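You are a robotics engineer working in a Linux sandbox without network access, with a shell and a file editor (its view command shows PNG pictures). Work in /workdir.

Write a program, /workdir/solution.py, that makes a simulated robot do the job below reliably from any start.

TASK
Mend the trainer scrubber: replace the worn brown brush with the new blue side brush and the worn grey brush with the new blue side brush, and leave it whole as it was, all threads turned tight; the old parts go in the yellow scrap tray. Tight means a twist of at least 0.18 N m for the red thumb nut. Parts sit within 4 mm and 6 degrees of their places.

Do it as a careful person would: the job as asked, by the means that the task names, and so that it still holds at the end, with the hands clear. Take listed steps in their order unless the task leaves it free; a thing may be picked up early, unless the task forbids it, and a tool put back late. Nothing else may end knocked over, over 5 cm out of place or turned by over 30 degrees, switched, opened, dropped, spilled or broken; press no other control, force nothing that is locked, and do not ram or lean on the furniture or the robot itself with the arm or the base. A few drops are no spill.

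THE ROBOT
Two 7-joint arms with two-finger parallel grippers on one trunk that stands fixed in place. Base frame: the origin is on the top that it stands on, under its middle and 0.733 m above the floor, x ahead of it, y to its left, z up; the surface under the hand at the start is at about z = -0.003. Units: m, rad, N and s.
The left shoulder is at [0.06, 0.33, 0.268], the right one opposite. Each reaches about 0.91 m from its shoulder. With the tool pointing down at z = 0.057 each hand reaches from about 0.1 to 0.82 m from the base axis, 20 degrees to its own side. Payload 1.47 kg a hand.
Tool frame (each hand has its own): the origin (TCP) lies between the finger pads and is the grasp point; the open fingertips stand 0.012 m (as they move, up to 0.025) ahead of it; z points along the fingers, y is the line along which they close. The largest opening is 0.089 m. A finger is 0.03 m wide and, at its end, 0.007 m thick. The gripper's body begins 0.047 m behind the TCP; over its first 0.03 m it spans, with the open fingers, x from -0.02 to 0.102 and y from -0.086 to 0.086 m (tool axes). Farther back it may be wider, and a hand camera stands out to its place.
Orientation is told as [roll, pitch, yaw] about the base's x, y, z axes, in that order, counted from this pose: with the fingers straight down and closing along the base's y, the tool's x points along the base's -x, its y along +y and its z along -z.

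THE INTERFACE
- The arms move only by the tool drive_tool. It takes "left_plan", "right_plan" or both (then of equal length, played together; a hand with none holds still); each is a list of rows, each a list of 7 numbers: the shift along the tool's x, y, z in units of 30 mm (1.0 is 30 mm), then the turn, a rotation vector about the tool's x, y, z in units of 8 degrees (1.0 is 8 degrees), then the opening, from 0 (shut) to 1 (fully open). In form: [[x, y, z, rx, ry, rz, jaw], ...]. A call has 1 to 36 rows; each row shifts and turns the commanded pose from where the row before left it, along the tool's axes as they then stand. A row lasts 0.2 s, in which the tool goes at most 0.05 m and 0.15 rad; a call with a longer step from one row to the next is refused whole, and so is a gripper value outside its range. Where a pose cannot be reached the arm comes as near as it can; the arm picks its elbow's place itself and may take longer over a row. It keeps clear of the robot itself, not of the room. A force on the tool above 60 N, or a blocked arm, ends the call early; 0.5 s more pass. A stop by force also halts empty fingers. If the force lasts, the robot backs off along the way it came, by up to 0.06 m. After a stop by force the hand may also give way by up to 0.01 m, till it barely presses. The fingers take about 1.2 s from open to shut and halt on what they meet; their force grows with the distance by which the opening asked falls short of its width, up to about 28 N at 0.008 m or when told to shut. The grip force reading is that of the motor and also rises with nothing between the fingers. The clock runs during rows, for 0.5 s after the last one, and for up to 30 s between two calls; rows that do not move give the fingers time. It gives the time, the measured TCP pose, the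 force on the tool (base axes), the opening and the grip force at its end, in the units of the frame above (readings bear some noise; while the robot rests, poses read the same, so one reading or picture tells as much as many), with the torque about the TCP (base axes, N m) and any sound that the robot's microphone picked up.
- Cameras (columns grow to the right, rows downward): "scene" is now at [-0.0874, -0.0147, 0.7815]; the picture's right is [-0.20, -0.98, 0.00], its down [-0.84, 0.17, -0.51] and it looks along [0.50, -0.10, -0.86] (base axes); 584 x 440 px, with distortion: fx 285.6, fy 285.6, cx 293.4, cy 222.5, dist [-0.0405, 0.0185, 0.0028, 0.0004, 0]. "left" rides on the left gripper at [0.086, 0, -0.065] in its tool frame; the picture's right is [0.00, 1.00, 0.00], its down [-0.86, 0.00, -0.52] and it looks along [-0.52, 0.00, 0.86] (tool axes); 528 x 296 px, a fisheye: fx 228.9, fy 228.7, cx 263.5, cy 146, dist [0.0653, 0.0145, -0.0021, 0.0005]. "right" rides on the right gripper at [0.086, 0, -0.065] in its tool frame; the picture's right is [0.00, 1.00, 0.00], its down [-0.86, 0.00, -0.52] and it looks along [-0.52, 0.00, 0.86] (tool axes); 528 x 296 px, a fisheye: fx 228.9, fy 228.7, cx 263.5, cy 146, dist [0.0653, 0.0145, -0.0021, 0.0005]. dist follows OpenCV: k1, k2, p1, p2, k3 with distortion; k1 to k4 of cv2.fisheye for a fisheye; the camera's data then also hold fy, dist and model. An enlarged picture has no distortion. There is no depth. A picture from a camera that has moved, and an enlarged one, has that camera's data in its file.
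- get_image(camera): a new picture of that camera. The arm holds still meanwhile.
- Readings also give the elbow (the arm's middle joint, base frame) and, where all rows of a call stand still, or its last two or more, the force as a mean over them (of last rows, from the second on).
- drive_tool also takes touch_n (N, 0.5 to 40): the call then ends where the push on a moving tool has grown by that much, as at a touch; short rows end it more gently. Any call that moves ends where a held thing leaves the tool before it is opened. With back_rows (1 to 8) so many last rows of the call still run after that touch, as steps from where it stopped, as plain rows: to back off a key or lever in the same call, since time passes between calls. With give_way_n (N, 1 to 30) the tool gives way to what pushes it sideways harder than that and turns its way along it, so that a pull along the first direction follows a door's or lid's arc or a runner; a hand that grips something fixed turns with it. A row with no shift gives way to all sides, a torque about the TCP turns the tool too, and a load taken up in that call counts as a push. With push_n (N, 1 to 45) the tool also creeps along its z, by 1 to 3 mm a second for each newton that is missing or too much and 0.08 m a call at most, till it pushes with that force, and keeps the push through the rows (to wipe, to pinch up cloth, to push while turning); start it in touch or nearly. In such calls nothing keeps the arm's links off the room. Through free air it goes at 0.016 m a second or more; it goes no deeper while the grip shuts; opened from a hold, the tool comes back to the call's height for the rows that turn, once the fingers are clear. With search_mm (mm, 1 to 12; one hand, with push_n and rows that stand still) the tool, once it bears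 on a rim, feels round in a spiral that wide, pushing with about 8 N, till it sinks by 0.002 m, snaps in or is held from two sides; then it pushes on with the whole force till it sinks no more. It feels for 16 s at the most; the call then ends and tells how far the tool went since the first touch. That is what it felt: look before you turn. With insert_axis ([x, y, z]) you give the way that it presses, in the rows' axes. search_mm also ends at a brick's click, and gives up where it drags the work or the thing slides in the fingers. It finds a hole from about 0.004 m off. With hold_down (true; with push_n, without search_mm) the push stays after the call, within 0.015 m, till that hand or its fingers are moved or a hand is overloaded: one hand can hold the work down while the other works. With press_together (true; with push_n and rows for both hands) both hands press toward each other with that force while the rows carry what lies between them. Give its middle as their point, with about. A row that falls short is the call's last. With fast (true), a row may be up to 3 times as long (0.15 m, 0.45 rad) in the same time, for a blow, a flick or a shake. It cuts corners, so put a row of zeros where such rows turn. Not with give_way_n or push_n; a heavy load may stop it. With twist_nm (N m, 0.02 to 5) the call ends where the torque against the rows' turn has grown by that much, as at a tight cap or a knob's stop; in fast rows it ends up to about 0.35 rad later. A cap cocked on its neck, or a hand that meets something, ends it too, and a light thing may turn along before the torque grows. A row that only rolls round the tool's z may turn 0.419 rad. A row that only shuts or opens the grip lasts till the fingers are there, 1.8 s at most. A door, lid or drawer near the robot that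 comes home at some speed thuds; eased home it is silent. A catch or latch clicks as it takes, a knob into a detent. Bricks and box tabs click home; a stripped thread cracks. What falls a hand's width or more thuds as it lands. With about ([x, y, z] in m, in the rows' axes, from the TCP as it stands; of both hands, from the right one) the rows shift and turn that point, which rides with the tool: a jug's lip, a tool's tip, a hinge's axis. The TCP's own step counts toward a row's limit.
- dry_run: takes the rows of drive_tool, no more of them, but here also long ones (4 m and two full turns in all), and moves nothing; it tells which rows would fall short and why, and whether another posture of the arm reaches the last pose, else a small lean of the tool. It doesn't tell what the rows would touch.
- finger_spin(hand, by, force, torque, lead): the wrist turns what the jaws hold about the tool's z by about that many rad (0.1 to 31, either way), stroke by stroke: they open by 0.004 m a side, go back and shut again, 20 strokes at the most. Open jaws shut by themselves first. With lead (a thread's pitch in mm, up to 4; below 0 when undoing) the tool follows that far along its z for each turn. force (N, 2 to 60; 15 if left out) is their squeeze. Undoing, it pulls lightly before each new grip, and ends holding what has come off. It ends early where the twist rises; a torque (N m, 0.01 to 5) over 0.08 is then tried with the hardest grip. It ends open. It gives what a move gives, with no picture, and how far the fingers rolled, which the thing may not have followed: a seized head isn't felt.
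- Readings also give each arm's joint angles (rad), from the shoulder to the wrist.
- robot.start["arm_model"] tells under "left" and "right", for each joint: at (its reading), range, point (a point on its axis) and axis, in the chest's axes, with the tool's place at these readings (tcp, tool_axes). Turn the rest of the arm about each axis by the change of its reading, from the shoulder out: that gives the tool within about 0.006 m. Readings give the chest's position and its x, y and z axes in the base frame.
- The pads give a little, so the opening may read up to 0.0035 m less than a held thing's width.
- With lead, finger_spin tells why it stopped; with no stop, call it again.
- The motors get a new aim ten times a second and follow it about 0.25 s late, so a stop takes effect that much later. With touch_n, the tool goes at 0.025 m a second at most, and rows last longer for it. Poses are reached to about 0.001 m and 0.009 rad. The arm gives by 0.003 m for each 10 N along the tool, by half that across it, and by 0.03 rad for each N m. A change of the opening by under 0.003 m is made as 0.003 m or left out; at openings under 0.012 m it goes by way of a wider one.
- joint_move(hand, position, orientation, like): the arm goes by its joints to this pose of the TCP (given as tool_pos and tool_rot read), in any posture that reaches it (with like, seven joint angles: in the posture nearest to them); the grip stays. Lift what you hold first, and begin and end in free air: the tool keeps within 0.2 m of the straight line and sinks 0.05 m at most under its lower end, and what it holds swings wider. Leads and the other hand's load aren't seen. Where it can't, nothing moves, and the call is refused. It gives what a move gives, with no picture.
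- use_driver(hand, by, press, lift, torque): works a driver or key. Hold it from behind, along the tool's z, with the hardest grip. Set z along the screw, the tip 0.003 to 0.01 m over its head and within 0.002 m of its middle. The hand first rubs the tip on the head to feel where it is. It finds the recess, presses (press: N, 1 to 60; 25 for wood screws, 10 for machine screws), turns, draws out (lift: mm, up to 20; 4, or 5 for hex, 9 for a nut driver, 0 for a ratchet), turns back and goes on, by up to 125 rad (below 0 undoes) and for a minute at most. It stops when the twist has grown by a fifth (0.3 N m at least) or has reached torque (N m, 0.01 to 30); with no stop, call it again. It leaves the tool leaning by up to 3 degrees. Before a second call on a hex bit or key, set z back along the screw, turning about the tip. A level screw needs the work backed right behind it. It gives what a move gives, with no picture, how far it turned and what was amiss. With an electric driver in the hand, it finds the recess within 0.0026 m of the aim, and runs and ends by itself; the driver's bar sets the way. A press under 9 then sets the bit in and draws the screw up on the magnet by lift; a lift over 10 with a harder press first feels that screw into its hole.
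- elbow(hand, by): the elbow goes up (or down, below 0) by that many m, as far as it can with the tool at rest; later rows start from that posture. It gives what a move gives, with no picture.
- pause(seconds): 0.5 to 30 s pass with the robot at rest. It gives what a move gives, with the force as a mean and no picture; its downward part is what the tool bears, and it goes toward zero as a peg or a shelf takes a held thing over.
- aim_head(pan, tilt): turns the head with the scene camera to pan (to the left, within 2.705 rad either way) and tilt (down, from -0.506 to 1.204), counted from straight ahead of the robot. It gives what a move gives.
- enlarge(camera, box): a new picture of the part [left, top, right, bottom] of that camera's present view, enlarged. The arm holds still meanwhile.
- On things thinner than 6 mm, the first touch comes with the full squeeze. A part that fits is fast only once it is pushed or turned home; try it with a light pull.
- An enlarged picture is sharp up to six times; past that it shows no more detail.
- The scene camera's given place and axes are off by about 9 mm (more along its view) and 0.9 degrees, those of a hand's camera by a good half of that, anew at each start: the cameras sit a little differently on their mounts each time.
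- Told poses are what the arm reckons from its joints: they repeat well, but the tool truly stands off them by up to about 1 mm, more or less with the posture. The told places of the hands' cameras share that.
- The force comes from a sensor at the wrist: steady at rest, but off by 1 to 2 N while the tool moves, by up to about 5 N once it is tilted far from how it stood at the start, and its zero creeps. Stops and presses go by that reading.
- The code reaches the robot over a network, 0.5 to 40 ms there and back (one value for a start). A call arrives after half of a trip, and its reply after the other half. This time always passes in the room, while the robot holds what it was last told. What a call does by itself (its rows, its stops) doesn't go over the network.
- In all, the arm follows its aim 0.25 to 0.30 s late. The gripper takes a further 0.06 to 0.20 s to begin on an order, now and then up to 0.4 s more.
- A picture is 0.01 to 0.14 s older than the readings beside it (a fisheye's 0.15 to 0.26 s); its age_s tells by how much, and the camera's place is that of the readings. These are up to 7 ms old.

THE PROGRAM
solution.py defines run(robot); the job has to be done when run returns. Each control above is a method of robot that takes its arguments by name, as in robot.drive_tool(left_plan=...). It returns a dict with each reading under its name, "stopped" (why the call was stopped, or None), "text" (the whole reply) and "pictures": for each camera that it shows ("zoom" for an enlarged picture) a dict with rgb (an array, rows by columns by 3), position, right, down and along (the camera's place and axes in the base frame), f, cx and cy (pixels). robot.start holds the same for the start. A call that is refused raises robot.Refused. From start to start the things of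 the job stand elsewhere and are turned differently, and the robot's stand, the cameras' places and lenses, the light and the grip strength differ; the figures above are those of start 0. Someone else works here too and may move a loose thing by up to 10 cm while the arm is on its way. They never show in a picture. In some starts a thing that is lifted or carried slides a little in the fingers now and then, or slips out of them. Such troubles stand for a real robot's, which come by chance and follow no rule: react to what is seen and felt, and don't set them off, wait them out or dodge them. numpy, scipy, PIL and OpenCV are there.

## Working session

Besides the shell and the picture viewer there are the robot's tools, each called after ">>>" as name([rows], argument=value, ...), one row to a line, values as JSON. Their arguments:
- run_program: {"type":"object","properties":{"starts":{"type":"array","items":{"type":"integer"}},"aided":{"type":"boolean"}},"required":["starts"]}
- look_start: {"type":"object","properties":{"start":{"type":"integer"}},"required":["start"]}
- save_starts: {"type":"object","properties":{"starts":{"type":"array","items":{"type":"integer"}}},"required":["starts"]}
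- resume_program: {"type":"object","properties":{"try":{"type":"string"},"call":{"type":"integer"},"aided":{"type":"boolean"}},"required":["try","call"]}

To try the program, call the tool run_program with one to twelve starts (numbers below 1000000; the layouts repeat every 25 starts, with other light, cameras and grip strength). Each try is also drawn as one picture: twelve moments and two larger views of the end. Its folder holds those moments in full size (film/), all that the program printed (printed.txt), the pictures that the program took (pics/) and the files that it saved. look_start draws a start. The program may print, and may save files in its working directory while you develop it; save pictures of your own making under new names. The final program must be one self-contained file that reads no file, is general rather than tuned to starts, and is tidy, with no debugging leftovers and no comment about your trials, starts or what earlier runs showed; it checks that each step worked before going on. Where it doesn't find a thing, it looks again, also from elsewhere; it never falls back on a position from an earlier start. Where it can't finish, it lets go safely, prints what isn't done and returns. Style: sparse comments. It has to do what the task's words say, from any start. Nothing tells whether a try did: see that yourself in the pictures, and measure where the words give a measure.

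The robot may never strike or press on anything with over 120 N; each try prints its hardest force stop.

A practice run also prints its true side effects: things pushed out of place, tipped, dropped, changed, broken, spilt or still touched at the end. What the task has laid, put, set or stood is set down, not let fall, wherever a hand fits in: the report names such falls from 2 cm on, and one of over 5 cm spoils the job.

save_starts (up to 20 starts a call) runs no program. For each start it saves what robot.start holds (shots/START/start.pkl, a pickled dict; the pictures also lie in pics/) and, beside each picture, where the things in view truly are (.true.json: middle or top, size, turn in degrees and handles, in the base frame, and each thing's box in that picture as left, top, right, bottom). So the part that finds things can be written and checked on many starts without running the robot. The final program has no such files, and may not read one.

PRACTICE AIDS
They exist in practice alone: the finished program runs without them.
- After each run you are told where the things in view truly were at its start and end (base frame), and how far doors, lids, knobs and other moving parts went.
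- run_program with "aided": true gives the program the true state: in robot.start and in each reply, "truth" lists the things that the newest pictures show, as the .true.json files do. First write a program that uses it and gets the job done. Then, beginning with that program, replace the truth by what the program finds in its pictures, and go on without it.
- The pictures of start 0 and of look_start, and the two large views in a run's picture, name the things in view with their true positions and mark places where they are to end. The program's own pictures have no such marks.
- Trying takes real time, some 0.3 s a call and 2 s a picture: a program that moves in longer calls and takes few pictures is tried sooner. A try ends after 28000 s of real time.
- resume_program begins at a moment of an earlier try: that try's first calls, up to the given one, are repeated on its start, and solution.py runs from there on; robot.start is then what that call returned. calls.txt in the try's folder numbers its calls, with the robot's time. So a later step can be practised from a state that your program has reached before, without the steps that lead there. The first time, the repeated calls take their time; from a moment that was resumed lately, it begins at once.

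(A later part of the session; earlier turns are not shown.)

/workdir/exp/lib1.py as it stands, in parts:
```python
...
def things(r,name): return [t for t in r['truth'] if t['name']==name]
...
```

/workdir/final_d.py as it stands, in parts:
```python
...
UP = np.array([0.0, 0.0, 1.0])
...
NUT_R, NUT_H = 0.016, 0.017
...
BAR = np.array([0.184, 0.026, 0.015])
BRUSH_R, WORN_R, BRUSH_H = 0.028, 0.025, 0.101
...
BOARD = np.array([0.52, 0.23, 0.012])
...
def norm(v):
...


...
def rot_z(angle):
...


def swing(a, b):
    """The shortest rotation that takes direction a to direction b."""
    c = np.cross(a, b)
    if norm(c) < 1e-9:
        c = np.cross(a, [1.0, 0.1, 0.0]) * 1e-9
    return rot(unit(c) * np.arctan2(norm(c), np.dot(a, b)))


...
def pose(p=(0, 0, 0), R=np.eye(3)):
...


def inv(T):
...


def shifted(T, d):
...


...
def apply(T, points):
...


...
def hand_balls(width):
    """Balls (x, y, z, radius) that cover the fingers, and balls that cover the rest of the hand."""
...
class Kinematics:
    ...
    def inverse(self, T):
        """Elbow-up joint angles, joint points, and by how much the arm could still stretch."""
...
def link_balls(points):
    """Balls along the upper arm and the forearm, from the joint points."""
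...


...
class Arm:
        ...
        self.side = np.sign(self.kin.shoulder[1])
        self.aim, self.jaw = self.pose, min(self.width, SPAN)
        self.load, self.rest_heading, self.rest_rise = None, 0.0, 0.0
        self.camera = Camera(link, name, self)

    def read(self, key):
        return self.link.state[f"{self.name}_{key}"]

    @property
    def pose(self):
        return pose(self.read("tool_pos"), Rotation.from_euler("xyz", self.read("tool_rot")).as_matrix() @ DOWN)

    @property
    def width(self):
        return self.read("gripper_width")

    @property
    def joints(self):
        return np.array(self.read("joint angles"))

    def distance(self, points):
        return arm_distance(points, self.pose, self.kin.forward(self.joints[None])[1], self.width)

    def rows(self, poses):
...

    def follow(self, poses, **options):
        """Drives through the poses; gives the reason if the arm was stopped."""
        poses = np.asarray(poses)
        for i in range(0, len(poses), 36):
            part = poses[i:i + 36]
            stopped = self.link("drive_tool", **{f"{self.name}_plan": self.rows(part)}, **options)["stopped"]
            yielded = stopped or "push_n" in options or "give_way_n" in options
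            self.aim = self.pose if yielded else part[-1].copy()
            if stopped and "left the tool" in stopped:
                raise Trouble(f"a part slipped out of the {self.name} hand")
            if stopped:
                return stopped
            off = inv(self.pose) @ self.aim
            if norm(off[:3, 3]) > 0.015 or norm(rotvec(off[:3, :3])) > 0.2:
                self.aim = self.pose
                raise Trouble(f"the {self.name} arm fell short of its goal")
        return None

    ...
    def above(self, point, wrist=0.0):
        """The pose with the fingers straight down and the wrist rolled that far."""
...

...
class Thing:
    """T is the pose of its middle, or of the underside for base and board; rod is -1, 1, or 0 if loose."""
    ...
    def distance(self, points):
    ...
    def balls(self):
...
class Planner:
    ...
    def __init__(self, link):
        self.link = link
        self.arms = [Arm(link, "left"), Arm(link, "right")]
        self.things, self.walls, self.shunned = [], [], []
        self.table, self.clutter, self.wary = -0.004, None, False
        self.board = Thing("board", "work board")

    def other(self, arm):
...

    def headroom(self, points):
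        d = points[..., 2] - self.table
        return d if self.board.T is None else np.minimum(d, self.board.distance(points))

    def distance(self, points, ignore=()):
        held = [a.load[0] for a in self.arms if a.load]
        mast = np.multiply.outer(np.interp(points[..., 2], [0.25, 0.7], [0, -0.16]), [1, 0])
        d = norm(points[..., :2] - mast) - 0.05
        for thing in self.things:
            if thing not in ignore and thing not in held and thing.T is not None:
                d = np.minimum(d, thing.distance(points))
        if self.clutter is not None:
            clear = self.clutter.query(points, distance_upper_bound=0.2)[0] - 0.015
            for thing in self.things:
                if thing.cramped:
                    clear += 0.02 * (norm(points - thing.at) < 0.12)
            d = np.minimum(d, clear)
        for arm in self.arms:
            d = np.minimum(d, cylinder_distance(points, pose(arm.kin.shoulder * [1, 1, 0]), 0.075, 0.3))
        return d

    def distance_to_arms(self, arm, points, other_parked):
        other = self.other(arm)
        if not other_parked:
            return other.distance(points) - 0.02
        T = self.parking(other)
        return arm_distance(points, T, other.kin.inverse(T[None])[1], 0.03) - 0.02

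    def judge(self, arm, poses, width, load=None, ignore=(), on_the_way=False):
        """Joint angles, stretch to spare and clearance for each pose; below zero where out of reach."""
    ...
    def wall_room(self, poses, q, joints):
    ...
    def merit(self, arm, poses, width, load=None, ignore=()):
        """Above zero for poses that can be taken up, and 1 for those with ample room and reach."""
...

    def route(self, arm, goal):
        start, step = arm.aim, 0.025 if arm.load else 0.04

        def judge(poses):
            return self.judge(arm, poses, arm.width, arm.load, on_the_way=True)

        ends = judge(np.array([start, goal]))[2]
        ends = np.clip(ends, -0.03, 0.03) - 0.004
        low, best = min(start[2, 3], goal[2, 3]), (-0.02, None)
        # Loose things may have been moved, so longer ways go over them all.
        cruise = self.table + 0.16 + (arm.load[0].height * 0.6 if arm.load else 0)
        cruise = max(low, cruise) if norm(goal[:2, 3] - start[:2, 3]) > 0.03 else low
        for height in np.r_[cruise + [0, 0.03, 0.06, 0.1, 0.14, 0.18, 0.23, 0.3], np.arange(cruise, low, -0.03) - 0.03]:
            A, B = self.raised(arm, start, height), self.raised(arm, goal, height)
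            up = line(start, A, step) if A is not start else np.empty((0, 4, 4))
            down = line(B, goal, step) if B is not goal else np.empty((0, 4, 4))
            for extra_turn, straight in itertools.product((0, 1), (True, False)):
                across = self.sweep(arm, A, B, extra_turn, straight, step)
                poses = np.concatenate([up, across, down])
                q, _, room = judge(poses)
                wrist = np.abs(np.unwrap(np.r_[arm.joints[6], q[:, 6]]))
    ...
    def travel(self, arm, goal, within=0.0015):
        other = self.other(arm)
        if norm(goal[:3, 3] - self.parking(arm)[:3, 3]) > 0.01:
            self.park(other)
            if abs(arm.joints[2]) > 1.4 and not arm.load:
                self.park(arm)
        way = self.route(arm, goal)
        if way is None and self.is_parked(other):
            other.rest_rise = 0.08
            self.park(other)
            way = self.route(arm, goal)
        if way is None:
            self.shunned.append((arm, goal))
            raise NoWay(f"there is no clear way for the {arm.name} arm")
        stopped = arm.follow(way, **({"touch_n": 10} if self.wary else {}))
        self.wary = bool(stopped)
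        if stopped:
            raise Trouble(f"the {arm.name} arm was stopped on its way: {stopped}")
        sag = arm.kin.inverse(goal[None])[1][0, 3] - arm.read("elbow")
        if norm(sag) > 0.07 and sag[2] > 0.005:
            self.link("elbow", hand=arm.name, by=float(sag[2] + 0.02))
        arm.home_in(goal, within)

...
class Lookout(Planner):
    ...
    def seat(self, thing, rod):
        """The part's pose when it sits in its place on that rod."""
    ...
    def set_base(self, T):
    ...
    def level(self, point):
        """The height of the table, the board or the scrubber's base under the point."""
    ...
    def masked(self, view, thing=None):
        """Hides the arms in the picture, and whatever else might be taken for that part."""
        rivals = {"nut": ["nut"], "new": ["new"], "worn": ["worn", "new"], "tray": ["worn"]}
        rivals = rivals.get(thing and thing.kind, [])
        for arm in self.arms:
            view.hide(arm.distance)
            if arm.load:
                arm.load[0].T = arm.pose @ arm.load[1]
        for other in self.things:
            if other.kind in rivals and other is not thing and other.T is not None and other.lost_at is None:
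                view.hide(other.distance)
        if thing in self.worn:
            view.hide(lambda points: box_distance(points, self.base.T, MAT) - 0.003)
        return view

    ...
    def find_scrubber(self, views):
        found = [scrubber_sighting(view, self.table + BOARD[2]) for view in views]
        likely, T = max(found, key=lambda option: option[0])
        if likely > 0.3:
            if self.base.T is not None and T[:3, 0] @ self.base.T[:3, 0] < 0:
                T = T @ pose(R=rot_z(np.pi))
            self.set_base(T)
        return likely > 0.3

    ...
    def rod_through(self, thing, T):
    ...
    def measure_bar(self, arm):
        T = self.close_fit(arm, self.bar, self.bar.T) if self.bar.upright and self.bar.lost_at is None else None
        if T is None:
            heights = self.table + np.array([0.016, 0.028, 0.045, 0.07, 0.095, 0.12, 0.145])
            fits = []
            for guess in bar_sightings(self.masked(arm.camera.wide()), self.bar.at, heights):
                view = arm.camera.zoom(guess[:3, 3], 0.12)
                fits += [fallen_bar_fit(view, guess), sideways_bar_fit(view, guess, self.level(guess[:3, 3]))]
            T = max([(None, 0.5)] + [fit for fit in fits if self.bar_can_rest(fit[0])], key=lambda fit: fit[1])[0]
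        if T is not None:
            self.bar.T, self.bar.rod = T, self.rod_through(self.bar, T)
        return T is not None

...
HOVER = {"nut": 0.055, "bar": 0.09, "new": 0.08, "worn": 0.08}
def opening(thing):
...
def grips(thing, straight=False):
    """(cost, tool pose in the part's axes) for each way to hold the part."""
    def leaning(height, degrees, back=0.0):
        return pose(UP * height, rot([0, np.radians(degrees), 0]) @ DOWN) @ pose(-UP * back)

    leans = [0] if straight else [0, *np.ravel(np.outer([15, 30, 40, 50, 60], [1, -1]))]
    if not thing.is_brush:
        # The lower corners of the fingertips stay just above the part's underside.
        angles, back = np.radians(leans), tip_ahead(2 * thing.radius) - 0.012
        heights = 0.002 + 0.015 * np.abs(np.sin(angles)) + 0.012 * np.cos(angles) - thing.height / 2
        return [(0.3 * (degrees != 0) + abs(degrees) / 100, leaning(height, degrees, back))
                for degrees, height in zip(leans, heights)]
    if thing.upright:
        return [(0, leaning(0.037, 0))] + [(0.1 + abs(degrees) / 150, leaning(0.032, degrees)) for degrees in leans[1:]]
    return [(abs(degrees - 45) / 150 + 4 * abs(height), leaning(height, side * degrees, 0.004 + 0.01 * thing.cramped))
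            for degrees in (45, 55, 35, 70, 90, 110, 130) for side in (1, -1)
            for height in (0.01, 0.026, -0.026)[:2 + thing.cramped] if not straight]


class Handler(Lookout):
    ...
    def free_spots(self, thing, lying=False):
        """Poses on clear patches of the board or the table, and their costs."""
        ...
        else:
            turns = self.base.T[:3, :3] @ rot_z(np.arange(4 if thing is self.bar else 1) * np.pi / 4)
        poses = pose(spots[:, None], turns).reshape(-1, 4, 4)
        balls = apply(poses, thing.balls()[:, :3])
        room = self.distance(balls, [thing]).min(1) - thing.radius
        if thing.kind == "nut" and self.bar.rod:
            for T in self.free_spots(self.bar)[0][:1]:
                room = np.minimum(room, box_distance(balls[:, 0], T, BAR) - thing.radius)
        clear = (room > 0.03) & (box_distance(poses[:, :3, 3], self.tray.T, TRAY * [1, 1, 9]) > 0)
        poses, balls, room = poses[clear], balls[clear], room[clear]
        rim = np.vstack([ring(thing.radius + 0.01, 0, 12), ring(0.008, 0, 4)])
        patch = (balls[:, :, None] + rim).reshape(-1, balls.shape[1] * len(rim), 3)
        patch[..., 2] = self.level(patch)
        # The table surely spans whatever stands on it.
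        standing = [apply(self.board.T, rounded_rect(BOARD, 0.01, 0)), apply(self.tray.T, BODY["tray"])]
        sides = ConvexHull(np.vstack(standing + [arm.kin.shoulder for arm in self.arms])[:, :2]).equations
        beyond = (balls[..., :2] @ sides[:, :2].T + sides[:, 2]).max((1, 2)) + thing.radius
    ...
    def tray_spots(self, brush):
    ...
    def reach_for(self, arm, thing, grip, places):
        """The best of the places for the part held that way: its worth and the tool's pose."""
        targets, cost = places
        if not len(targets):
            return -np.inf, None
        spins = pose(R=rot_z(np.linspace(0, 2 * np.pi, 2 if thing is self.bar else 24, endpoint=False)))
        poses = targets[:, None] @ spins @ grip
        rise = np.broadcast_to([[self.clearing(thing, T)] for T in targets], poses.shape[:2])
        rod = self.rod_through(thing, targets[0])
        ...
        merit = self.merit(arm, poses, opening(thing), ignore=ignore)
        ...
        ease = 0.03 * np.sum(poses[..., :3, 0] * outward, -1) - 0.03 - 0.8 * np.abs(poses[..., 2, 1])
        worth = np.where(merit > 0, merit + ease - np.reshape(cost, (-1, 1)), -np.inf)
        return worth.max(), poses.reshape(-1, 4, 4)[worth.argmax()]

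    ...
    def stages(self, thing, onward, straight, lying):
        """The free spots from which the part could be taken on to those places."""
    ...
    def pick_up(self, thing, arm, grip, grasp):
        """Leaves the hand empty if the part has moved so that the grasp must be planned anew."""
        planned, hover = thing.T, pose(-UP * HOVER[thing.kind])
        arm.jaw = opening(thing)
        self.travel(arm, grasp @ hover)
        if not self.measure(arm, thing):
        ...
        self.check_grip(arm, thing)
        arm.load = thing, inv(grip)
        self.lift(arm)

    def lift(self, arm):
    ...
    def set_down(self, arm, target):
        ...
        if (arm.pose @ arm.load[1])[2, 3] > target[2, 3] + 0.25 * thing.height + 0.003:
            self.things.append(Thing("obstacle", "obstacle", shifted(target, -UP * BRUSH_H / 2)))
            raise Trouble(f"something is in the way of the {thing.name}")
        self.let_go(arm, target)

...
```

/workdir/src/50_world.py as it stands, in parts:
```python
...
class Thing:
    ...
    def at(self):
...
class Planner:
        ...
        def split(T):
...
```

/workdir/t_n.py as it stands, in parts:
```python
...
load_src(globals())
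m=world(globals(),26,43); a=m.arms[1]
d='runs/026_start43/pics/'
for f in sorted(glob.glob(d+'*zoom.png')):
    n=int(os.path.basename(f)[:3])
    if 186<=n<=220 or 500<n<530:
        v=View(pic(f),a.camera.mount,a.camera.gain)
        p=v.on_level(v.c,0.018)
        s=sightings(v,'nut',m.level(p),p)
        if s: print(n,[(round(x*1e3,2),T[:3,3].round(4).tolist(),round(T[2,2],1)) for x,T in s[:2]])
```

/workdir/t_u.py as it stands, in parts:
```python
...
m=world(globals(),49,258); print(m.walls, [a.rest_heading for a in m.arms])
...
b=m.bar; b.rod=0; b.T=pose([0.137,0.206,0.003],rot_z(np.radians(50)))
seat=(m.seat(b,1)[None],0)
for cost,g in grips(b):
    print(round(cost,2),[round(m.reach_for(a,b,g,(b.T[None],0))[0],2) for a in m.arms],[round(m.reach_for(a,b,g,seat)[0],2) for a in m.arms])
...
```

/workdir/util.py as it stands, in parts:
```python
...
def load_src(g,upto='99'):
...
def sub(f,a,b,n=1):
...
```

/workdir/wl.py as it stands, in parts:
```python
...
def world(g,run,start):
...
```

```bash
cd /workdir && python - <<'EOF'
from PIL import Image
im=Image.new('RGB',(1050,420))
for i,n in enumerate(['04_175s','05_246s','06_307s']):
    p=Image.open(f'runs/049_start258/film/{n}.png'); w,h=p.size
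    im.paste(p.crop((int(w*.33),int(h*.38),int(w*.63),int(h*.86))).resize((350,420),Image.LANCZOS),(i*350,0))
im.save('pics/m.png')
EOF
sed -n '/def is_another/,/def measure(/p' src/60_lookout.py
```

```text
    def is_another(self, thing, point):
        alike = self.new + self.worn if thing.is_brush else self.nuts if thing in self.nuts else []
        return any(t is not thing and t.T is not None and norm(t.at - point) < 1.3 * t.radius for t in alike)

    def suspects(self, thing, views):
        """Where the pictures agree that such a part may be, the likeliest place first."""
        level = self.table + 0.006 * (thing is not self.tray)
        found = [s for view in views for s in sightings(view, thing.kind, level)]
        found = [(1 / (1 + (misfit / 0.002) ** 2), T) for misfit, T in found
                 if not self.is_another(thing, T[:3, 3]) and norm(T[:3, 3] - self.base.at) < 0.75]
        while found:
            T = max(found, key=lambda s: s[0] + sum(w for w, T in found if norm(T[:3, 3] - s[1][:3, 3]) < 0.02))[1]
            found = [s for s in found if norm(s[1][:3, 3] - T[:3, 3]) > 0.05]
            yield T

    def search(self, thing, views=()):
        """Looks closely wherever the part may be, until it is found."""
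        def guesses():
            if thing.lost_at is not None:
                yield shifted(last, (thing.lost_at - last[:3, 3]) * [1, 1, 0])
            if last is not None:
                yield last
            if thing.kind in COLOUR:
                yield from itertools.islice(self.suspects(thing, views), 3)
                yield from itertools.islice(self.suspects(thing, self.head_sweep()), 3)
            for x, y in (-0.25, 0), (0.25, 0), (0, -0.18), (0, 0.12), (-0.3, -0.2), (0.3, -0.2):
                yield self.base.T @ pose([x, y, 0.02])

        last = thing.T
        for guess in guesses():
            thing.T = last
            with contextlib.suppress(Trouble):
                spot = np.r_[guess[:2, 3], self.table + 0.04]
                near_scrubber = self.base.distance(spot) < 0.1
                arm = self.look_at(spot, 0.22 if near_scrubber or thing.kind in ("bar", "tray") else 0.17)
                thing.T = guess
                if self.measure(arm, thing):
                    thing.lost_at = None
                    return
        thing.T = last
        raise Trouble(f"the {thing.name} was not found")

    def measure(self, arm, thing):
```

View /workdir/pics/m.png

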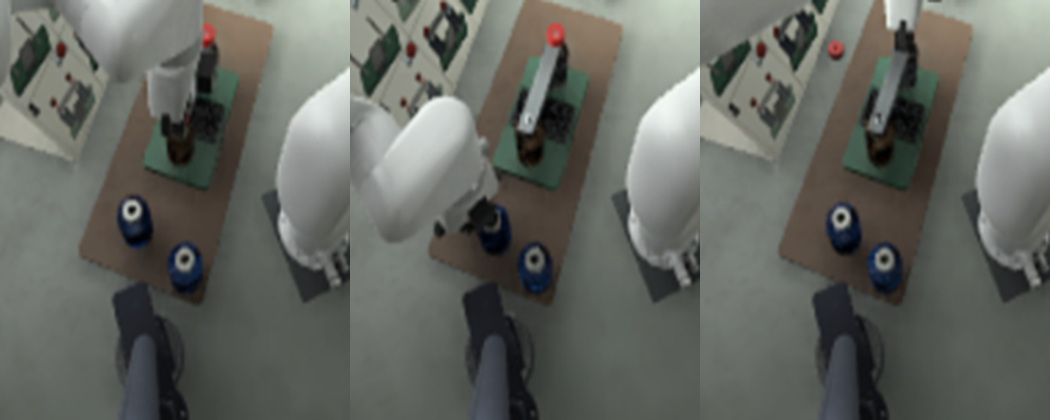

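```bash
cd /workdir && python - <<'EOF'
s=open('t_u.py').read()
s=s[:s.index('for cost,g in grips')]
open('t_u0.py','w').write(s)
s+='''
a=m.arms[1]
for cost,g in grips(b)[3::2]:
  for spin in 0,np.pi:
   for sgn in 1,-1:
    gg=g if sgn==1 else pose(R=rot_z(np.pi))@g@pose(R=rot_z(np.pi))
    out=[]
    for up in 0,0.09:
        P=(b.T@pose(R=rot_z(spin))@gg@pose(-UP*up))[None]
        q,j,spare=a.kin.inverse(P)
        f,bd=hand_balls(opening(b)); balls=np.vstack([f-[0,0,0,0.008],bd]); L,r=link_balls(j)
        pts=np.concatenate([apply(P,balls[:,:3]),L],1); r=np.r_[balls[:,3],r]
        out+=[(m.distance(pts,[b])-r).min(),(m.distance_to_arms(a,pts,True)-r).min(),(m.headroom(pts)-r).min(),m.wall_room(P,q,j)[0],m.merit(a,P,opening(b),ignore=[b])[0]]
    print(round(cost,2),P[0,:3,2],np.array(out),q[0,5:])
'''
open('t_u.py','w').write(s)
EOF
python t_u.py | cut -c1-170
```

```text
[(array([0.64 , 0.769, 0.   ]), np.float64(0.499109714633039))] [np.float64(-0.5499999999999999), np.float64(0.0)]
0.6 [-0.321 -0.383 -0.866] [-0.    -0.032  0.013  0.135 -1.     0.001 -0.016  0.091  0.089 -1.   ] [ 1.771 -2.732]
0.6 [ 0.321  0.383 -0.866] [ 0.009  0.035  0.013  0.21   0.449 -0.023  0.038  0.091  0.255 -1.   ] [ 0.352 -1.571]
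0.6 [ 0.321  0.383 -0.866] [ 0.009  0.035  0.013  0.21   0.449 -0.023  0.005  0.091  0.255 -1.   ] [0.352 1.571]
0.6 [-0.321 -0.383 -0.866] [-0.    -0.032  0.013  0.135 -1.     0.001 -0.016  0.091  0.089 -1.   ] [1.771 0.41 ]
0.7 [-0.413 -0.492 -0.766] [-0.002 -0.02   0.013  0.09  -1.     0.008 -0.003  0.082  0.137 -1.   ] [ 1.5   -2.636]
0.7 [ 0.413  0.492 -0.766] [-0.027  0.06   0.003  0.211 -1.    -0.076  0.068  0.072  0.269 -1.   ] [ 0.424 -1.035]
0.7 [ 0.413  0.492 -0.766] [-0.027  0.039  0.013  0.211 -1.    -0.076  0.022  0.082  0.269 -1.   ] [0.424 2.107]
0.7 [-0.413 -0.492 -0.766] [-0.002 -0.02   0.003  0.09  -1.     0.008  0.008  0.072  0.137 -1.   ] [1.5   0.505]
0.8 [-0.492 -0.587 -0.643] [-0.002  0.003  0.013  0.064 -1.     0.018  0.004  0.071  0.124 -1.   ] [ 1.5   -2.608]
0.8 [ 0.492  0.587 -0.643] [-0.056  0.07  -0.017  0.213 -1.    -0.081  0.093  0.041  0.282 -1.   ] [ 0.609 -0.658]
0.8 [ 0.492  0.587 -0.643] [-0.056  0.043  0.013  0.213 -1.    -0.081  0.043  0.071  0.282 -1.   ] [0.609 2.484]
0.8 [-0.492 -0.587 -0.643] [-0.002  0.003 -0.017  0.064 -1.    -0.004  0.036  0.041  0.124 -1.   ] [1.5   0.533]
0.9 [-0.557 -0.663 -0.5  ] [-0.003  0.039  0.012  0.192 -1.     0.02   0.021  0.057  0.114 -1.   ] [ 1.5   -2.525]
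0.9 [ 0.557  0.663 -0.5  ] [-0.076  0.092 -0.038  0.214 -1.    -0.098  0.116  0.007  0.292 -1.   ] [ 0.853 -0.407]
0.9 [ 0.557  0.663 -0.5  ] [-0.076  0.052  0.012  0.214 -1.    -0.098  0.069  0.057  0.292 -1.   ] [0.853 2.734]
0.9 [-0.557 -0.663 -0.5  ] [-0.003  0.063 -0.038  0.192 -1.    -0.01   0.066  0.007  0.114 -1.   ] [1.5   0.616]
```

```bash
cd /workdir && cp -r src src_bak_049 && cat > /tmp/e.py <<'EOF'
from util import *
sub('70','''    leans = [0] if straight else [0, *np.ravel(np.outer([15, 30, 40, 50, 60], [1, -1]))]
''','''    leans = [0] if straight else [0, *np.ravel(np.outer([15, 30, 40, 50, 60] + [8, 22] * thing.cramped, [1, -1]))]
''')
sub('70','''        return [(0.3 * (degrees != 0) + abs(degrees) / 100, leaning(height, degrees, back))
                for degrees, height in zip(leans, heights)]
''','''        along = (0, 0.04, -0.04) if thing.kind == "bar" and thing.cramped and not straight else (0,)
        return [(0.3 * (degrees != 0) + abs(degrees) / 100 + 6 * abs(x), pose([x, 0, 0]) @ leaning(height, degrees, back))
                for x in along for degrees, height in zip(leans, heights)]
''')
sub('70','''            for other in self.things:
                if other.kind in HOVER and not other.rod and norm(other.at - thing.at) < 0.15:
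                    other.lost_at = other.at
''','''            self.note_bump(thing.at)
''')
sub('70','''            self.things.append(Thing("obstacle", "obstacle", shifted(target, -UP * BRUSH_H / 2)))
''','''            self.note_bump(target[:3, 3])
''')
sub('70','''        clear = (room > 0.03) &''','''        for point in self.bumps:
            room = np.minimum(room, norm((balls - point)[..., :2]).min(1) - thing.radius - 0.03)
        clear = (room > 0.03) &''')
sub('50','''        self.things, self.walls, self.shunned = [], [], []
''','''        self.things, self.walls, self.shunned, self.bumps = [], [], [], []
''')
sub('50','''        # Loose things may have been moved, so longer ways go over them all.
        cruise = self.table + 0.16 + (arm.load[0].height * 0.6 if arm.load else 0)
        cruise = max(low, cruise) if norm(goal[:2, 3] - start[:2, 3]) > 0.03 else low
''','''        cruise = max(low, self.safe_height(arm)) if norm(goal[:2, 3] - start[:2, 3]) > 0.03 else low
''')
sub('50','''    def route(self, arm, goal):
''','''    def safe_height(self, arm):
        """Loose things may have been moved: at this height the hand passes over them all."""
        return self.table + 0.16 + (arm.load[0].height * 0.6 if arm.load else 0)

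    def note_bump(self, point):
        """Something unforeseen is there, so the loose things around must be looked for anew."""
        self.bumps.append(point)
        for thing in self.things:
            loose = thing.kind in ("nut", "bar", "new", "worn") and not thing.rod and thing.T is not None
            if loose and norm((thing.at - point)[:2]) < 0.18:
                thing.lost_at = thing.at

    def route(self, arm, goal):
''')
sub('50','''        stopped = arm.follow(way, **({"touch_n": 10} if self.wary else {}))
        self.wary = bool(stopped)
        if stopped:
''','''        high = 1 + max(np.flatnonzero(way[:, 2, 3] > self.safe_height(arm) - 0.025), default=-1)
        stopped = arm.follow(way[:high], **({"touch_n": 10} if self.wary else {})) or arm.follow(way[high:], touch_n=6)
        self.wary = bool(stopped)
        if stopped:
            self.note_bump(arm.pose[:3, 3])
''')
EOF
PYTHONPATH=. python /tmp/e.py; ls runs/*/world.pkl | sed 's/runs.//; s/_start/:/; s/.world.pkl//' | tr '\n' ' '; nproc; cat util.py | head -30
```

```text
013:1 013:5 014:1 014:19 014:4 016:0 016:1 016:2 016:3 016:4 016:5 016:7 016:8 017:1 017:17 017:2 017:24 017:4 017:5 017:7 018:30 018:31 018:34 018:36 018:37 018:38 018:40 018:41 018:43 018:46 018:47 019:10 019:11 019:13 019:20 019:21 019:30 019:31 019:34 019:37 019:40 019:41 019:43 020:30 020:37 024:10 024:11 024:20 024:31 024:34 024:40 024:43 024:46 025:11 025:13 025:15 025:16 025:17 025:22 025:43 025:6 026:11 026:43 027:11 027:43 028:13 028:16 029:16 033:101 035:101 035:109 037:210 040:210 043:218 049:257 049:258 2
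import json,glob,pickle,time,os,sys
def load_src(g,upto='99'):
    exec(compile(''.join(open(f).read() for f in sorted(glob.glob('/workdir/src/*.py')) if os.path.basename(f)[:2]<=upto),'src','exec'),g)
    g['np'].set_printoptions(precision=4,suppress=True,linewidth=170)
def pic(f):
    import cv2,numpy as np
    d=json.load(open(f[:-4]+'.json')); d['rgb']=cv2.imread(f)[...,::-1].copy()
    return d
def truth(s):
    th={}
    for c in ['scene','left','right']:
        for t in json.load(open(f'/workdir/shots/{s%25}/pics/000_{c}.true.json'))['things']:
            th[(t['name'],tuple(t.get('centre',t.get('top'))))]=t
    return list(th.values())
def draw(g,view,shape,T,im=None,col=(0,255,0)):
    import cv2,numpy as np
    im=view.rgb[...,::-1].copy() if im is None else im
    e=shape(g['apply'](g['inv'](T),view.eye)) if callable(shape) else shape
    for p in view.project(g['apply'](T,e[:,:3])): cv2.circle(im,tuple(np.round(np.clip(p,-1e4,1e4)*16).astype(int)),24,col,-1,cv2.LINE_AA,4)
    return im
def grid(ims,cols,out='pics/m.png',sc=1):
    import cv2,numpy as np
    ims=[cv2.resize(i,None,fx=sc,fy=sc,interpolation=cv2.INTER_AREA) for i in ims]
    H=max(i.shape[0] for i in ims);W=max(i.shape[1] for i in ims)
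    M=np.zeros((-(-len(ims)//cols)*H,cols*W,3),np.uint8)
    for k,i in enumerate(ims): M[(k//cols)*H:(k//cols)*H+i.shape[0],(k%cols)*W:(k%cols)*W+i.shape[1]]=i
    cv2.imwrite(out,M)
def sub(f,a,b,n=1):
    f=glob.glob(f'/workdir/src/{f}*')[0] if f.isdigit() else f
    s=open(f).read(); assert a in s,(f,a); open(f,'w').write(s.replace(a,b,n))
```

```bash
cd /workdir && sed -i 's/arm.follow(way\[high:\], touch_n=6)/arm.follow(way[high:], touch_n=8)/' src/50_world.py && cat > t_mc.py <<'EOF'
from wl import *
load_src(globals())
np.set_printoptions(precision=3,suppress=True,linewidth=200)
def can(m,thing,rod):
    for thing.cramped in False,True:
        goals=(m.seat(thing,rod)[None],0)
        plan=direct=m.plan(thing,goals,True)
        for straight,lying in (True,False),(False,not thing.upright):
            if not plan:
                goals=m.stages(thing,goals,straight,lying); plan=m.plan(thing,goals)
        if plan:
            r='d' if direct and not thing.cramped else 'c' if thing.cramped else 's'
            thing.cramped=False; return r
    thing.cramped=False
    return 'X'
def trial(m,t,rod):
    T0=t.T; out=''; bad=[]
    for a in np.arange(8)*np.pi/4+0.2:
        T=shifted(T0,0.095*np.array([np.cos(a),np.sin(a),0])); T[2,3]+=m.level(T[:3,3])-m.level(T0[:3,3])
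        B=apply(T,t.balls()[:,:3])
        if m.distance(B,[t]).min()-t.radius<0.015 or np.ptp(m.level(B))>0: out+='.'; continue
        t.T=T; r=can(m,t,rod); out+=r
        if r=='X': bad.append(T[:2,3].round(2).tolist())
    t.T=T0
    return out,bad
for rs in sys.argv[1:]:
    r,s=map(int,rs.split(':'))
    m=world(globals(),r,s); res=[]
    for t in m.nuts:
        arm=max(m.arms,key=lambda a:m.merit(a,a.above(t.at+UP*0.075,np.linspace(-2.2,2.2,5)),0.05).min()-abs(norm((t.at-a.kin.shoulder)[:2])-0.45))
        g=grips(t)[0][1]; t.rod=0; t.T=m.reach_for(arm,t,g,m.free_spots(t))[1]@inv(g)
    t=m.bar; sp=m.free_spots(t); arm,g,_=m.plan(t,sp); t.rod=0; t.T=m.reach_for(arm,t,g,sp)[1]@inv(g)
    for w,n,rod in zip(m.worn,m.new,(-1,1)):
        w.rod=0; w.T=m.tray_spots(w)[0][0]
        res.append(trial(m,n,rod)); n.rod=rod; n.T=m.seat(n,rod)
    where=[t.at[:2].round(2).tolist() for t in (m.bar,*m.nuts)]
    for t,rod in (m.bar,1),(m.nuts[0],-1),(m.nuts[1],1):
        res.append(trial(m,t,rod)); t.rod=rod; t.T=m.seat(t,rod)
    print(s%25,' '.join(o for o,_ in res),where,[b for _,b in res if b],flush=True)
EOF
export OMP_NUM_THREADS=1 OPENBLAS_NUM_THREADS=1
(python t_mc.py 49:258 43:218 35:101 29:16 27:11 25:17 25:6 20:30 > /tmp/a.txt 2>&1 &) ; timeout 560 python t_mc.py 49:257 35:109 28:13 25:15 25:22 24:20 24:46 20:37 > /tmp/b.txt 2>&1; sleep 5; cat /tmp/a.txt /tmp/b.txt | cut -c1-230
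```

```text
8 .....s.. .d..sss. dd.s...d Xdddsd.. ddd..ddd [[0.19, 0.11], [0.19, -0.02], [0.51, -0.26]] [[[0.28, 0.0]]]
18 dddddd.. ....dddd dddddddd .ddd.dd. dXss.sdd [[0.36, -0.22], [0.26, 0.02], [0.14, 0.02]] [[[0.2, 0.1]]]
7 ...dsdd. .ddsdsdd d..Xd..d ..d..ddd dddddddd [[0.41, -0.12], [0.61, 0.05], [0.36, -0.23]] [[[0.34, -0.07]]]
9 s.d...ds ssdddsss ddddd..c d..ddddd .dd...d. [[0.42, 0.15], [0.41, -0.17], [0.3, 0.03]] []
13 ....ddd. ..ddddd. d..dd.dd dddssddd dddddddd [[0.48, -0.09], [0.18, 0.03], [0.35, -0.19]] []
15 d..dddd. ..ddddd. d..dddsd .ssddd.d dssdd..d [[0.44, -0.12], [0.37, 0.2], [0.47, 0.2]] []
22 ddddsd.. dddd...d .Xddcdd. ...ddd.d .d.dd..d [[0.19, 0.04], [0.34, -0.08], [0.44, -0.09]] [[[0.24, 0.12]]]
20 .d.ddddd .dsssdd. d..ddddd .dddd..d ddddd..d [[0.41, -0.12], [0.36, 0.19], [0.46, 0.2]] []
21 ..ddddd. ...ssss. .d...cX. .Xsdddd. d..sdddd [[0.16, 0.12], [0.28, 0.03], [0.48, -0.19]] [[[0.18, 0.03]], [[0.33, 0.11]]]
12 .dss.... ddddd.d. .X....d. dd.d.sdd dd.ds..d [[0.12, 0.07], [0.34, -0.04], [0.28, -0.06]] [[[0.18, 0.15]]]
```

```bash
cd /workdir && cat /tmp/a.txt | cut -c1-200 | tail -6; cat > t_v.py <<'EOF'
from wl import *
load_src(globals())
for r,s,p in (49,258,[0.28,0]),(43,218,[0.2,0.1]),(49,257,[0.34,-0.07]),(25,22,[0.24,0.12]),(24,46,[0.18,0.03]),(24,46,[0.33,0.11]),(20,37,[0.18,0.15]):
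    m=world(globals(),r,s); P=np.array([[*p,m.table+0.006]]); print(s,m.board.distance(P),m.distance(P))
print(BAR,NUT_R,NUT_H,BOARD)
EOF
python t_v.py
```

```text
8 .....s.. .d..sss. dd.s...d Xdddsd.. ddd..ddd [[0.19, 0.11], [0.19, -0.02], [0.51, -0.26]] [[[0.28, 0.0]]]
18 dddddd.. ....dddd dddddddd .ddd.dd. dXss.sdd [[0.36, -0.22], [0.26, 0.02], [0.14, 0.02]] [[[0.2, 0.1]]]
258 [0.0075] [0.0737]
218 [-0.0005] [0.156]
257 [-0.0004] [0.0376]
22 [0.0168] [0.0508]
46 [0.0239] [0.1132]
46 [0.0042] [0.0765]
37 [-0.0029] [0.0371]
[0.184 0.026 0.015] 0.016 0.017 [0.52  0.23  0.012]
```

```bash
cd /workdir && cat /tmp/a.txt | cut -c1-200 | tail -6; ps aux | grep t_mc | head -3 | cut -c1-150; cat t_u0.py > t_u.py; cat >> t_u.py <<'EOF'
b.cramped=True; t0=time.time()
goals=m.stages(b,seat,True,False); p=m.plan(b,goals); print(time.time()-t0,p[0].name,p[1],p[2])
EOF
python t_u.py
```

```text
8 .....s.. .d..sss. dd.s...d Xdddsd.. ddd..ddd [[0.19, 0.11], [0.19, -0.02], [0.51, -0.26]] [[[0.28, 0.0]]]
18 dddddd.. ....dddd dddddddd .ddd.dd. dXss.sdd [[0.36, -0.22], [0.26, 0.02], [0.14, 0.02]] [[[0.2, 0.1]]]
agent    11453  0.0  0.0   4320  2644 ?        S    19:29   0:00 grep t_mc
[(array([0.64 , 0.769, 0.   ]), np.float64(0.499109714633039))] [np.float64(-0.5499999999999999), np.float64(0.0)]Traceback (most recent call last):
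  File "/workdir/t_u.py", line 11, in <module>
    goals=m.stages(b,seat,True,False); p=m.plan(b,goals); print(time.time()-t0,p[0].name,p[1],p[2])
                                                                               ~^^^
TypeError: 'NoneType' object is not subscriptable
```

```bash
cd /workdir && cat t_u0.py > t_u.py; cat >> t_u.py <<'EOF'
b.cramped=True; t0=time.time()
goals=m.stages(b,seat,True,False); print(len(goals[0]))
a=m.arms[1]; rows=[]
for cost,g in grips(b):
  for spin in 0,np.pi:
    G=b.T@pose(R=rot_z(spin))@g
    P=np.array([G,G@pose(-UP*0.09),G@pose(-UP*0.05),shifted(G,UP*0.025)])
    room=m.judge(a,P,opening(b),ignore=[b])[2]
    rows.append((room[[0,2,3]].min(),np.r_[G[:2,3],G[:3,2],room]))
for r in sorted(rows,key=lambda r:-r[0])[:8]: print(r[1])
EOF
python t_u.py
```

```text
[(array([0.64 , 0.769, 0.   ]), np.float64(0.499109714633039))] [np.float64(-0.5499999999999999), np.float64(0.0)]
18
[ 0.134  0.202  0.241  0.287 -0.927  0.009 -0.001  0.008  0.009]
[ 0.134  0.202  0.241  0.287 -0.927  0.009  0.     0.008  0.009]
[ 0.159  0.232  0.321  0.383 -0.866  0.006  0.01   0.015  0.004]
[ 0.159  0.232  0.321  0.383 -0.866  0.006 -0.004  0.012  0.004]
[ 0.11   0.174  0.089  0.107 -0.99  -0.006  0.003  0.005 -0.004]
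[ 0.11   0.174  0.089  0.107 -0.99  -0.006  0.005  0.005 -0.004]
[ 0.133  0.201  0.321  0.383 -0.866  0.009 -0.023 -0.01   0.012]
[ 0.133  0.201  0.321  0.383 -0.866  0.009 -0.023 -0.01   0.012]
```

```bash
cd /workdir && cat > /tmp/e.py <<'EOF'
from util import *
sub('50','''        d = norm(points[..., :2] - mast) - 0.05
''','''        d = norm(points[..., :2] - mast) - 0.03 - self.margin
''')
sub('50','''other.distance(points) - 0.02''','''other.distance(points) - self.margin''')
sub('50','''[1], 0.03) - 0.02''','''[1], 0.03) - self.margin''')
sub('50','''    def headroom(self, points):
''','''    @property
    def margin(self):
        """The berth that an arm gives the rest of the robot."""
        return 0.007 if any(thing.cramped for thing in self.things) else 0.02

    def headroom(self, points):
''')
EOF
PYTHONPATH=. python /tmp/e.py; cat t_u0.py > t_u.py; cat >> t_u.py <<'EOF'
b.cramped=True; t0=time.time()
goals=m.stages(b,seat,True,False); p=m.plan(b,goals); print(time.time()-t0,p[0].name,p[1][:3,3],p[2][:3,2:].T)
w=m.route(p[0],p[2]@pose(-UP*0.09)); print(None if w is None else len(w))
EOF
python t_u.py; cat /tmp/a.txt | cut -c1-200 | tail -n +3; cat mkres.py; tail -n 70 runs/048_start258/calls.txt | tr '\n' ';' | sed 's/drive_tool/d/g; s/ s / /g' | cut -c1-1500
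```

```text
[(array([0.64 , 0.769, 0.   ]), np.float64(0.499109714633039))] [np.float64(-0.5499999999999999), np.float64(0.0)]
1.6514203548431396 right [0.005 0.    0.023] [[ 0.241  0.287 -0.927]
 [ 0.134  0.202  0.026]]
19
import sys,pickle,base64,glob
run,start,code=sys.argv[1:4]
w=pickle.load(open(f'runs/{int(run):03d}_start{start}/world.pkl','rb')); del w['over']; w['start'].pop('truth',0)
import numpy as np,zlib
for p in w['start']['pictures'].values():
    a=np.array(p['rgb']); f=a.reshape(-1,3); f=f[np.ptp(f.astype(int),axis=1)<25]; a[:]=np.median(f,0); p['rgb']=a
s=''.join(open(f).read() for f in sorted(glob.glob('src/*.py'))+['exp/dbg.py'])
s+='''
import base64,zlib
def run(robot):
    w=pickle.loads(zlib.decompress(base64.b64decode(%r)))
    class R: start=w['start']
    m=Mender(Link(R)); m.link.robot=robot; m.link('pause',seconds=0.5)
    for a in m.arms: a.aim=a.pose; a.jaw=a.width
    for t,(T,rod) in zip(m.things,w['things']): t.T,t.rod=T,rod
    m.board.T,m.table=w['board'],w['table']
    m.clutter=None if w['clutter'] is None else cKDTree(w['clutter'])
    for a,h,M in zip(m.arms,w['rest'],w['mounts']): a.rest_heading=h; a.camera.mount=M
    m.scene.mount=w['mounts'][2]; m.find_walls()
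%s
'''%(base64.b64encode(zlib.compress(pickle.dumps(w))),'\n'.join('    '+l for l in code.split('\n')))
open('solution.py','w').write(s)
395 581.5 enlarge;396 583.0 d;397 584.2 pause;398 584.2 enlarge;399 585.0 enlarge;400 585.1 enlarge;401 588.2 d;402 589.0 d;403 590.1 pause;404 590.1 enlarge;405 591.2 d;406 592.0 d;407 592.7 d;408 595.5 d;409 597.0 d;410 599.1 pause;411 600.2 d;412 602.2 d;413 605.5 d;414 606.4 d;415 607.5 pause;416 607.5 enlarge;417 608.4 enlarge;418 608.5 enlarge;419 612.5 d;420 614.0 d;421 615.1 pause;422 615.2 enlarge;423 615.3 get_image;424 625.0 enlarge;425 626.1 enlarge;426 627.3 enlarge;427 630.3 d;428 631.5 pause;429 631.5 enlarge;430 631.6 get_image;431 640.9 enlarge;432 642.0 enlarge;433 643.1 enlarge;434 654.0 pause;435 654.7 d;436 657.0 d;437 658.1 pause;438 658.2 enlarge;439 659.0 enlarge;440 659.1 enlarge;441 665.2 pause;442 665.9 d;443 666.7 d;444 667.8 pause;445 667.9 enlarge;446 668.7 enlarge;447 668.8 enlarge;448 675.1 pause;449 675.9 d;450 676.6 d;451 677.8 pause;452 677.8 enlarge;453 678.6 enlarge;454 678.7 enlarge;455 684.7 pause;456 685.4 d;457 686.2 d;458 687.4 pause;459 687.4 enlarge;460 688.2 enlarge;461 688.3 enlarge;462 694.3 pause;463 695.0 d;464 697.5 d;
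```

```bash
cd /workdir && python mkres.py 49 258 "for t,r in zip(m.new,(-1,1)): t.rod=r; t.T=m.seat(t,r)
for t,p in zip(m.worn,([0.675,-0.394,0.05],[0.578,-0.445,0.05])): t.rod=0; t.T=pose(p)
for t,p in zip(m.nuts,([0.201,-0.003,0.016],[0.279,0.061,0.004])): t.rod=0; t.T=pose(p)
b=m.bar; b.rod=0; b.T=pose([0.19,0.12,0.003],rot_z(np.radians(50)))
m.overviews=[m.gaze(m.base.at)]
m.persist(m.put_on,b,1)
m.persist(m.screw_on,m.nuts[0],-1)" && python -c "import solution"; rm -f log.txt
```

```text
(no output)
```

>>> resume_program(try="048_start258", call=464, aided=true)

```text
start 258: the program ran to its end; ended at 962 s after 160 calls; force stops 0; side effects: none; picture: runs/050_start258/film.png
truly, at the start (base frame, m): trainer scrubber base middle [0.303, -0.191, 0.082], turned -40.0 degrees; silver tie bar middle [0.303, -0.191, 0.136], turned -40.0 degrees; blue side brush middle [0.075, -0.09, 0.058], turned -124.0 degrees; blue side brush middle [0.158, -0.127, 0.058], turned 165.0 degrees; red thumb nut middle [0.247, -0.145, 0.153], turned -68.0 degrees; red thumb nut middle [0.358, -0.237, 0.152], turned -40.0 degrees; worn brown brush middle [0.247, -0.145, 0.076], turned -40.0 degrees; worn grey brush middle [0.358, -0.237, 0.076], turned -40.0 degrees; scrap tray top [0.627, -0.419, -0.001], turned -61.0 degrees; scrubber leaflet middle [0.545, -0.01, 0.128], turned -37.0 degrees; scrubber work board middle [0.301, -0.177, 0.001], turned -40.0 degrees; yellow scrap tray middle [0.627, -0.419, 0.015], turned -61.0 degrees
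truly, at the end (base frame, m): trainer scrubber base middle [0.303, -0.191, 0.082], turned -40.0 degrees; silver tie bar middle [0.303, -0.191, 0.136], turned 140.0 degrees; blue side brush middle [0.358, -0.237, 0.076], turned -79.0 degrees; blue side brush middle [0.248, -0.145, 0.076], turned 154.0 degrees; red thumb nut middle [0.248, -0.145, 0.152], turned -39.0 degrees; red thumb nut middle [0.279, 0.061, 0.004], turned 143.0 degrees; worn brown brush middle [0.675, -0.394, 0.05], turned -76.0 degrees; worn grey brush middle [0.578, -0.445, 0.05], turned -76.0 degrees; scrap tray top [0.627, -0.419, -0.001], turned -61.0 degrees; scrubber work board middle [0.302, -0.177, 0.001], turned -40.0 degrees; scrubber leaflet middle [0.545, -0.01, 0.128], turned -37.0 degrees
```

```bash
cd /workdir && grep '!!' runs/050_start258/log.txt | cut -c1-160 | head -5; cat > /tmp/e.py <<'EOF'
from util import *
sub('70','''        planned, hover = thing.T, pose(-UP * HOVER[thing.kind])
''','''        planned, hover = thing.T, pose(-UP * HOVER[thing.kind])
        held = inv(grasp) @ planned if thing is self.bar else inv(grip)
''')
sub('70','''        arm.load = thing, inv(grip)
        self.lift(arm)
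''','''        arm.load = thing, held
        self.lift(arm)
''')
sub('70','''        worth = np.where(merit > 0,''','''        if thing is self.bar and rod and arm.load:
            ease -= [0, 0.5]  # It goes back the way round that it was.
        worth = np.where(merit > 0,''')
sub('60','''        if T is not None:
            self.bar.T, self.bar.rod = T, self.rod_through(self.bar, T)
''','''        if T is not None:
            self.bar.T, self.bar.rod = facing(T, self.bar.T), self.rod_through(self.bar, T)
''')
sub('60','''            if self.base.T is not None and T[:3, 0] @ self.base.T[:3, 0] < 0:
                T = T @ pose(R=rot_z(np.pi))
            self.set_base(T)
''','''            self.set_base(T if self.base.T is None else facing(T, self.base.T))
''')
sub('10','''def swing(''','''def facing(T, like):
    """The pose, turned end for end if its x then points more nearly like the other's."""
    return T @ pose(R=rot_z(np.pi)) if T[:3, 0] @ like[:3, 0] < 0 else T


def swing(''')
EOF
PYTHONPATH=. python /tmp/e.py; cat /tmp/a.txt | cut -c1-200 | tail -n +3;  python mkres.py 49 258 "a=m.arms[0]; n=m.nuts[0]; n.rod=0; a.jaw=0; a.load=n,inv(grips(n)[0][1])
m.overviews=[m.gaze(m.base.at)]
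first=[1]
def step():
    if first: first.pop(); m.set_aside(a,(pose([0.1872,-0.0171,0.0158])[None],0))
m.persist(step)
log([t.at for t in m.new+m.nuts])" && python -c "import solution"; rm -f log.txt
```

```text
1 ccsss.cc ss...dds ddddd..s .dd..X.. ..d..dsc [[0.42, 0.15], [0.32, -0.01], [0.34, -0.09]] [[[0.27, -0.09]]]
16 .ddddd.. ..dddd.. d..Xd.dd ddds.ddd dddddddd [[0.47, -0.15], [0.17, 0.01], [0.33, -0.23]] [[[0.39, -0.09]]]
11 .dddddd. ...d.dd. d..Xdddd dsdssddd csdddddX [[0.46, -0.2], [0.18, -0.01], [0.34, 0.16]] [[[0.38, -0.15]], [[0.42, 0.1]]]
17 d.ds.... dds..dd. ..dddddd dds..dd. ssdsddd. [[0.36, -0.41], [0.49, -0.2], [0.26, 0.12]] []
6 ssdd.dss ssd....s ddddd..X .dd..... .dd..ddd [[0.47, 0.1], [0.32, -0.0], [0.31, -0.1]] [[[0.55, 0.05]]]
5 dd...dd. ...ssc.. ...s..dd dsd..d.. sdddddsc [[0.18, 0.11], [0.15, -0.02], [0.29, 0.14]] []
```

>>> resume_program(try="049_start258", call=158, aided=true)

```text
start 258: the program ran to its end; ended at 290 s after 39 calls; force stops 0; side effects: none; picture: runs/051_start258/film.png
truly, at the start (base frame, m): trainer scrubber base middle [0.303, -0.191, 0.082], turned -40.0 degrees; silver tie bar middle [0.303, -0.191, 0.136], turned -40.0 degrees; blue side brush middle [0.075, -0.09, 0.058], turned -124.0 degrees; blue side brush middle [0.158, -0.127, 0.058], turned 165.0 degrees; red thumb nut middle [0.247, -0.145, 0.153], turned -68.0 degrees; red thumb nut middle [0.358, -0.237, 0.152], turned -40.0 degrees; worn brown brush middle [0.247, -0.145, 0.076], turned -40.0 degrees; worn grey brush middle [0.358, -0.237, 0.076], turned -40.0 degrees; scrap tray top [0.627, -0.419, -0.001], turned -61.0 degrees; scrubber leaflet middle [0.545, -0.01, 0.128], turned -37.0 degrees; scrubber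 work board middle [0.301, -0.177, 0.001], turned -40.0 degrees; yellow scrap tray middle [0.627, -0.419, 0.015], turned -61.0 degrees
truly, at the end (base frame, m): trainer scrubber base middle [0.303, -0.191, 0.082], turned -40.0 degrees; silver tie bar middle [0.303, -0.191, 0.136], turned -40.0 degrees; blue side brush middle [0.075, -0.089, 0.058], turned -124.0 degrees; blue side brush middle [0.165, -0.035, 0.058], turned 166.0 degrees; red thumb nut middle [0.278, 0.062, 0.004], turned -128.0 degrees; red thumb nut middle [0.358, -0.237, 0.152], turned -38.0 degrees; worn brown brush middle [0.247, -0.144, 0.076], turned -40.0 degrees; worn grey brush middle [0.358, -0.237, 0.076], turned -40.0 degrees; scrap tray top [0.627, -0.419, -0.001], turned -61.0 degrees; scrubber work board middle [0.301, -0.177, 0.001], turned -40.0 degrees
```

```bash
cd /workdir && python lv.py 51 258 '!!|touch_n: 8|search|< measure ' | cut -c1-190 | head -20; tail -1 runs/051_start258/log.txt
```

```text
6 236s !! travel the left arm was stopped on its way: stopped in row 2 touch 
6 236s !! carry the left arm was stopped on its way: stopped in row 2 touch 
6 236s !! set_aside the left arm was stopped on its way: stopped in row 2 touch 
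21 262s < measure = True rod 0 ERR nut [0.1 0.9 -0.2] yaw 133.2 tilt 0/0.0
26 270s > search f_nut
31 276s < measure = True rod 0 ERR nut [-0.3 1. -0.1] yaw 114.1 tilt 0/0.0
31 276s > search f_brush
36 282s < measure = True rod 0 ERR new [-0.3 0.2 0.6] yaw 115.9 tilt 0/0.1
36 282s > search s_brush
39 290s < measure = True rod 0 ERR new [0.4 -0.5 -0.] yaw 128.4 tilt 0/0.5
39 290s [array([ 0.1647, -0.0348,  0.0586]), array([ 0.0754, -0.0895,  0.058 ]), array([0.2777, 0.063 , 0.0039]), array([ 0.3585, -0.2361,  0.1518])]
```

```bash
cd /workdir && pkill -f t_mc; cat src/*.py > solution.py && python lint.py; python -c "import solution"; awk 'length>120{print FILENAME": "FNR}' src/*.py
```

```text
unused local bar_edges {'eye'}
unused def run
undefined set()
1574 122 return [(0.3 * (degrees != 0) + abs(degrees) / 100 + 6 * abs(x), pose([x, 0, 0]) @ leaning(height, degrees, back))
src/70_handler.py: 21
```

```bash
cd /workdir && cat > /tmp/e.py <<'EOF'
from util import *
sub('70','''        return [(0.3 * (degrees != 0) + abs(degrees) / 100 + 6 * abs(x), pose([x, 0, 0]) @ leaning(height, degrees, back))
                for x in along for degrees, height in zip(leans, heights)]
''','''        return [(0.3 * (lean != 0) + abs(lean) / 100 + 6 * abs(x), pose([x, 0, 0]) @ leaning(height, lean, back))
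                for x in along for lean, height in zip(leans, heights)]
''')
EOF
PYTHONPATH=. python /tmp/e.py; cat src/*.py > solution.py && python lint.py; python -c "import solution"; cp solution.py final_e.py
```

```text
unused local bar_edges {'eye'}
unused def run
undefined set()
```

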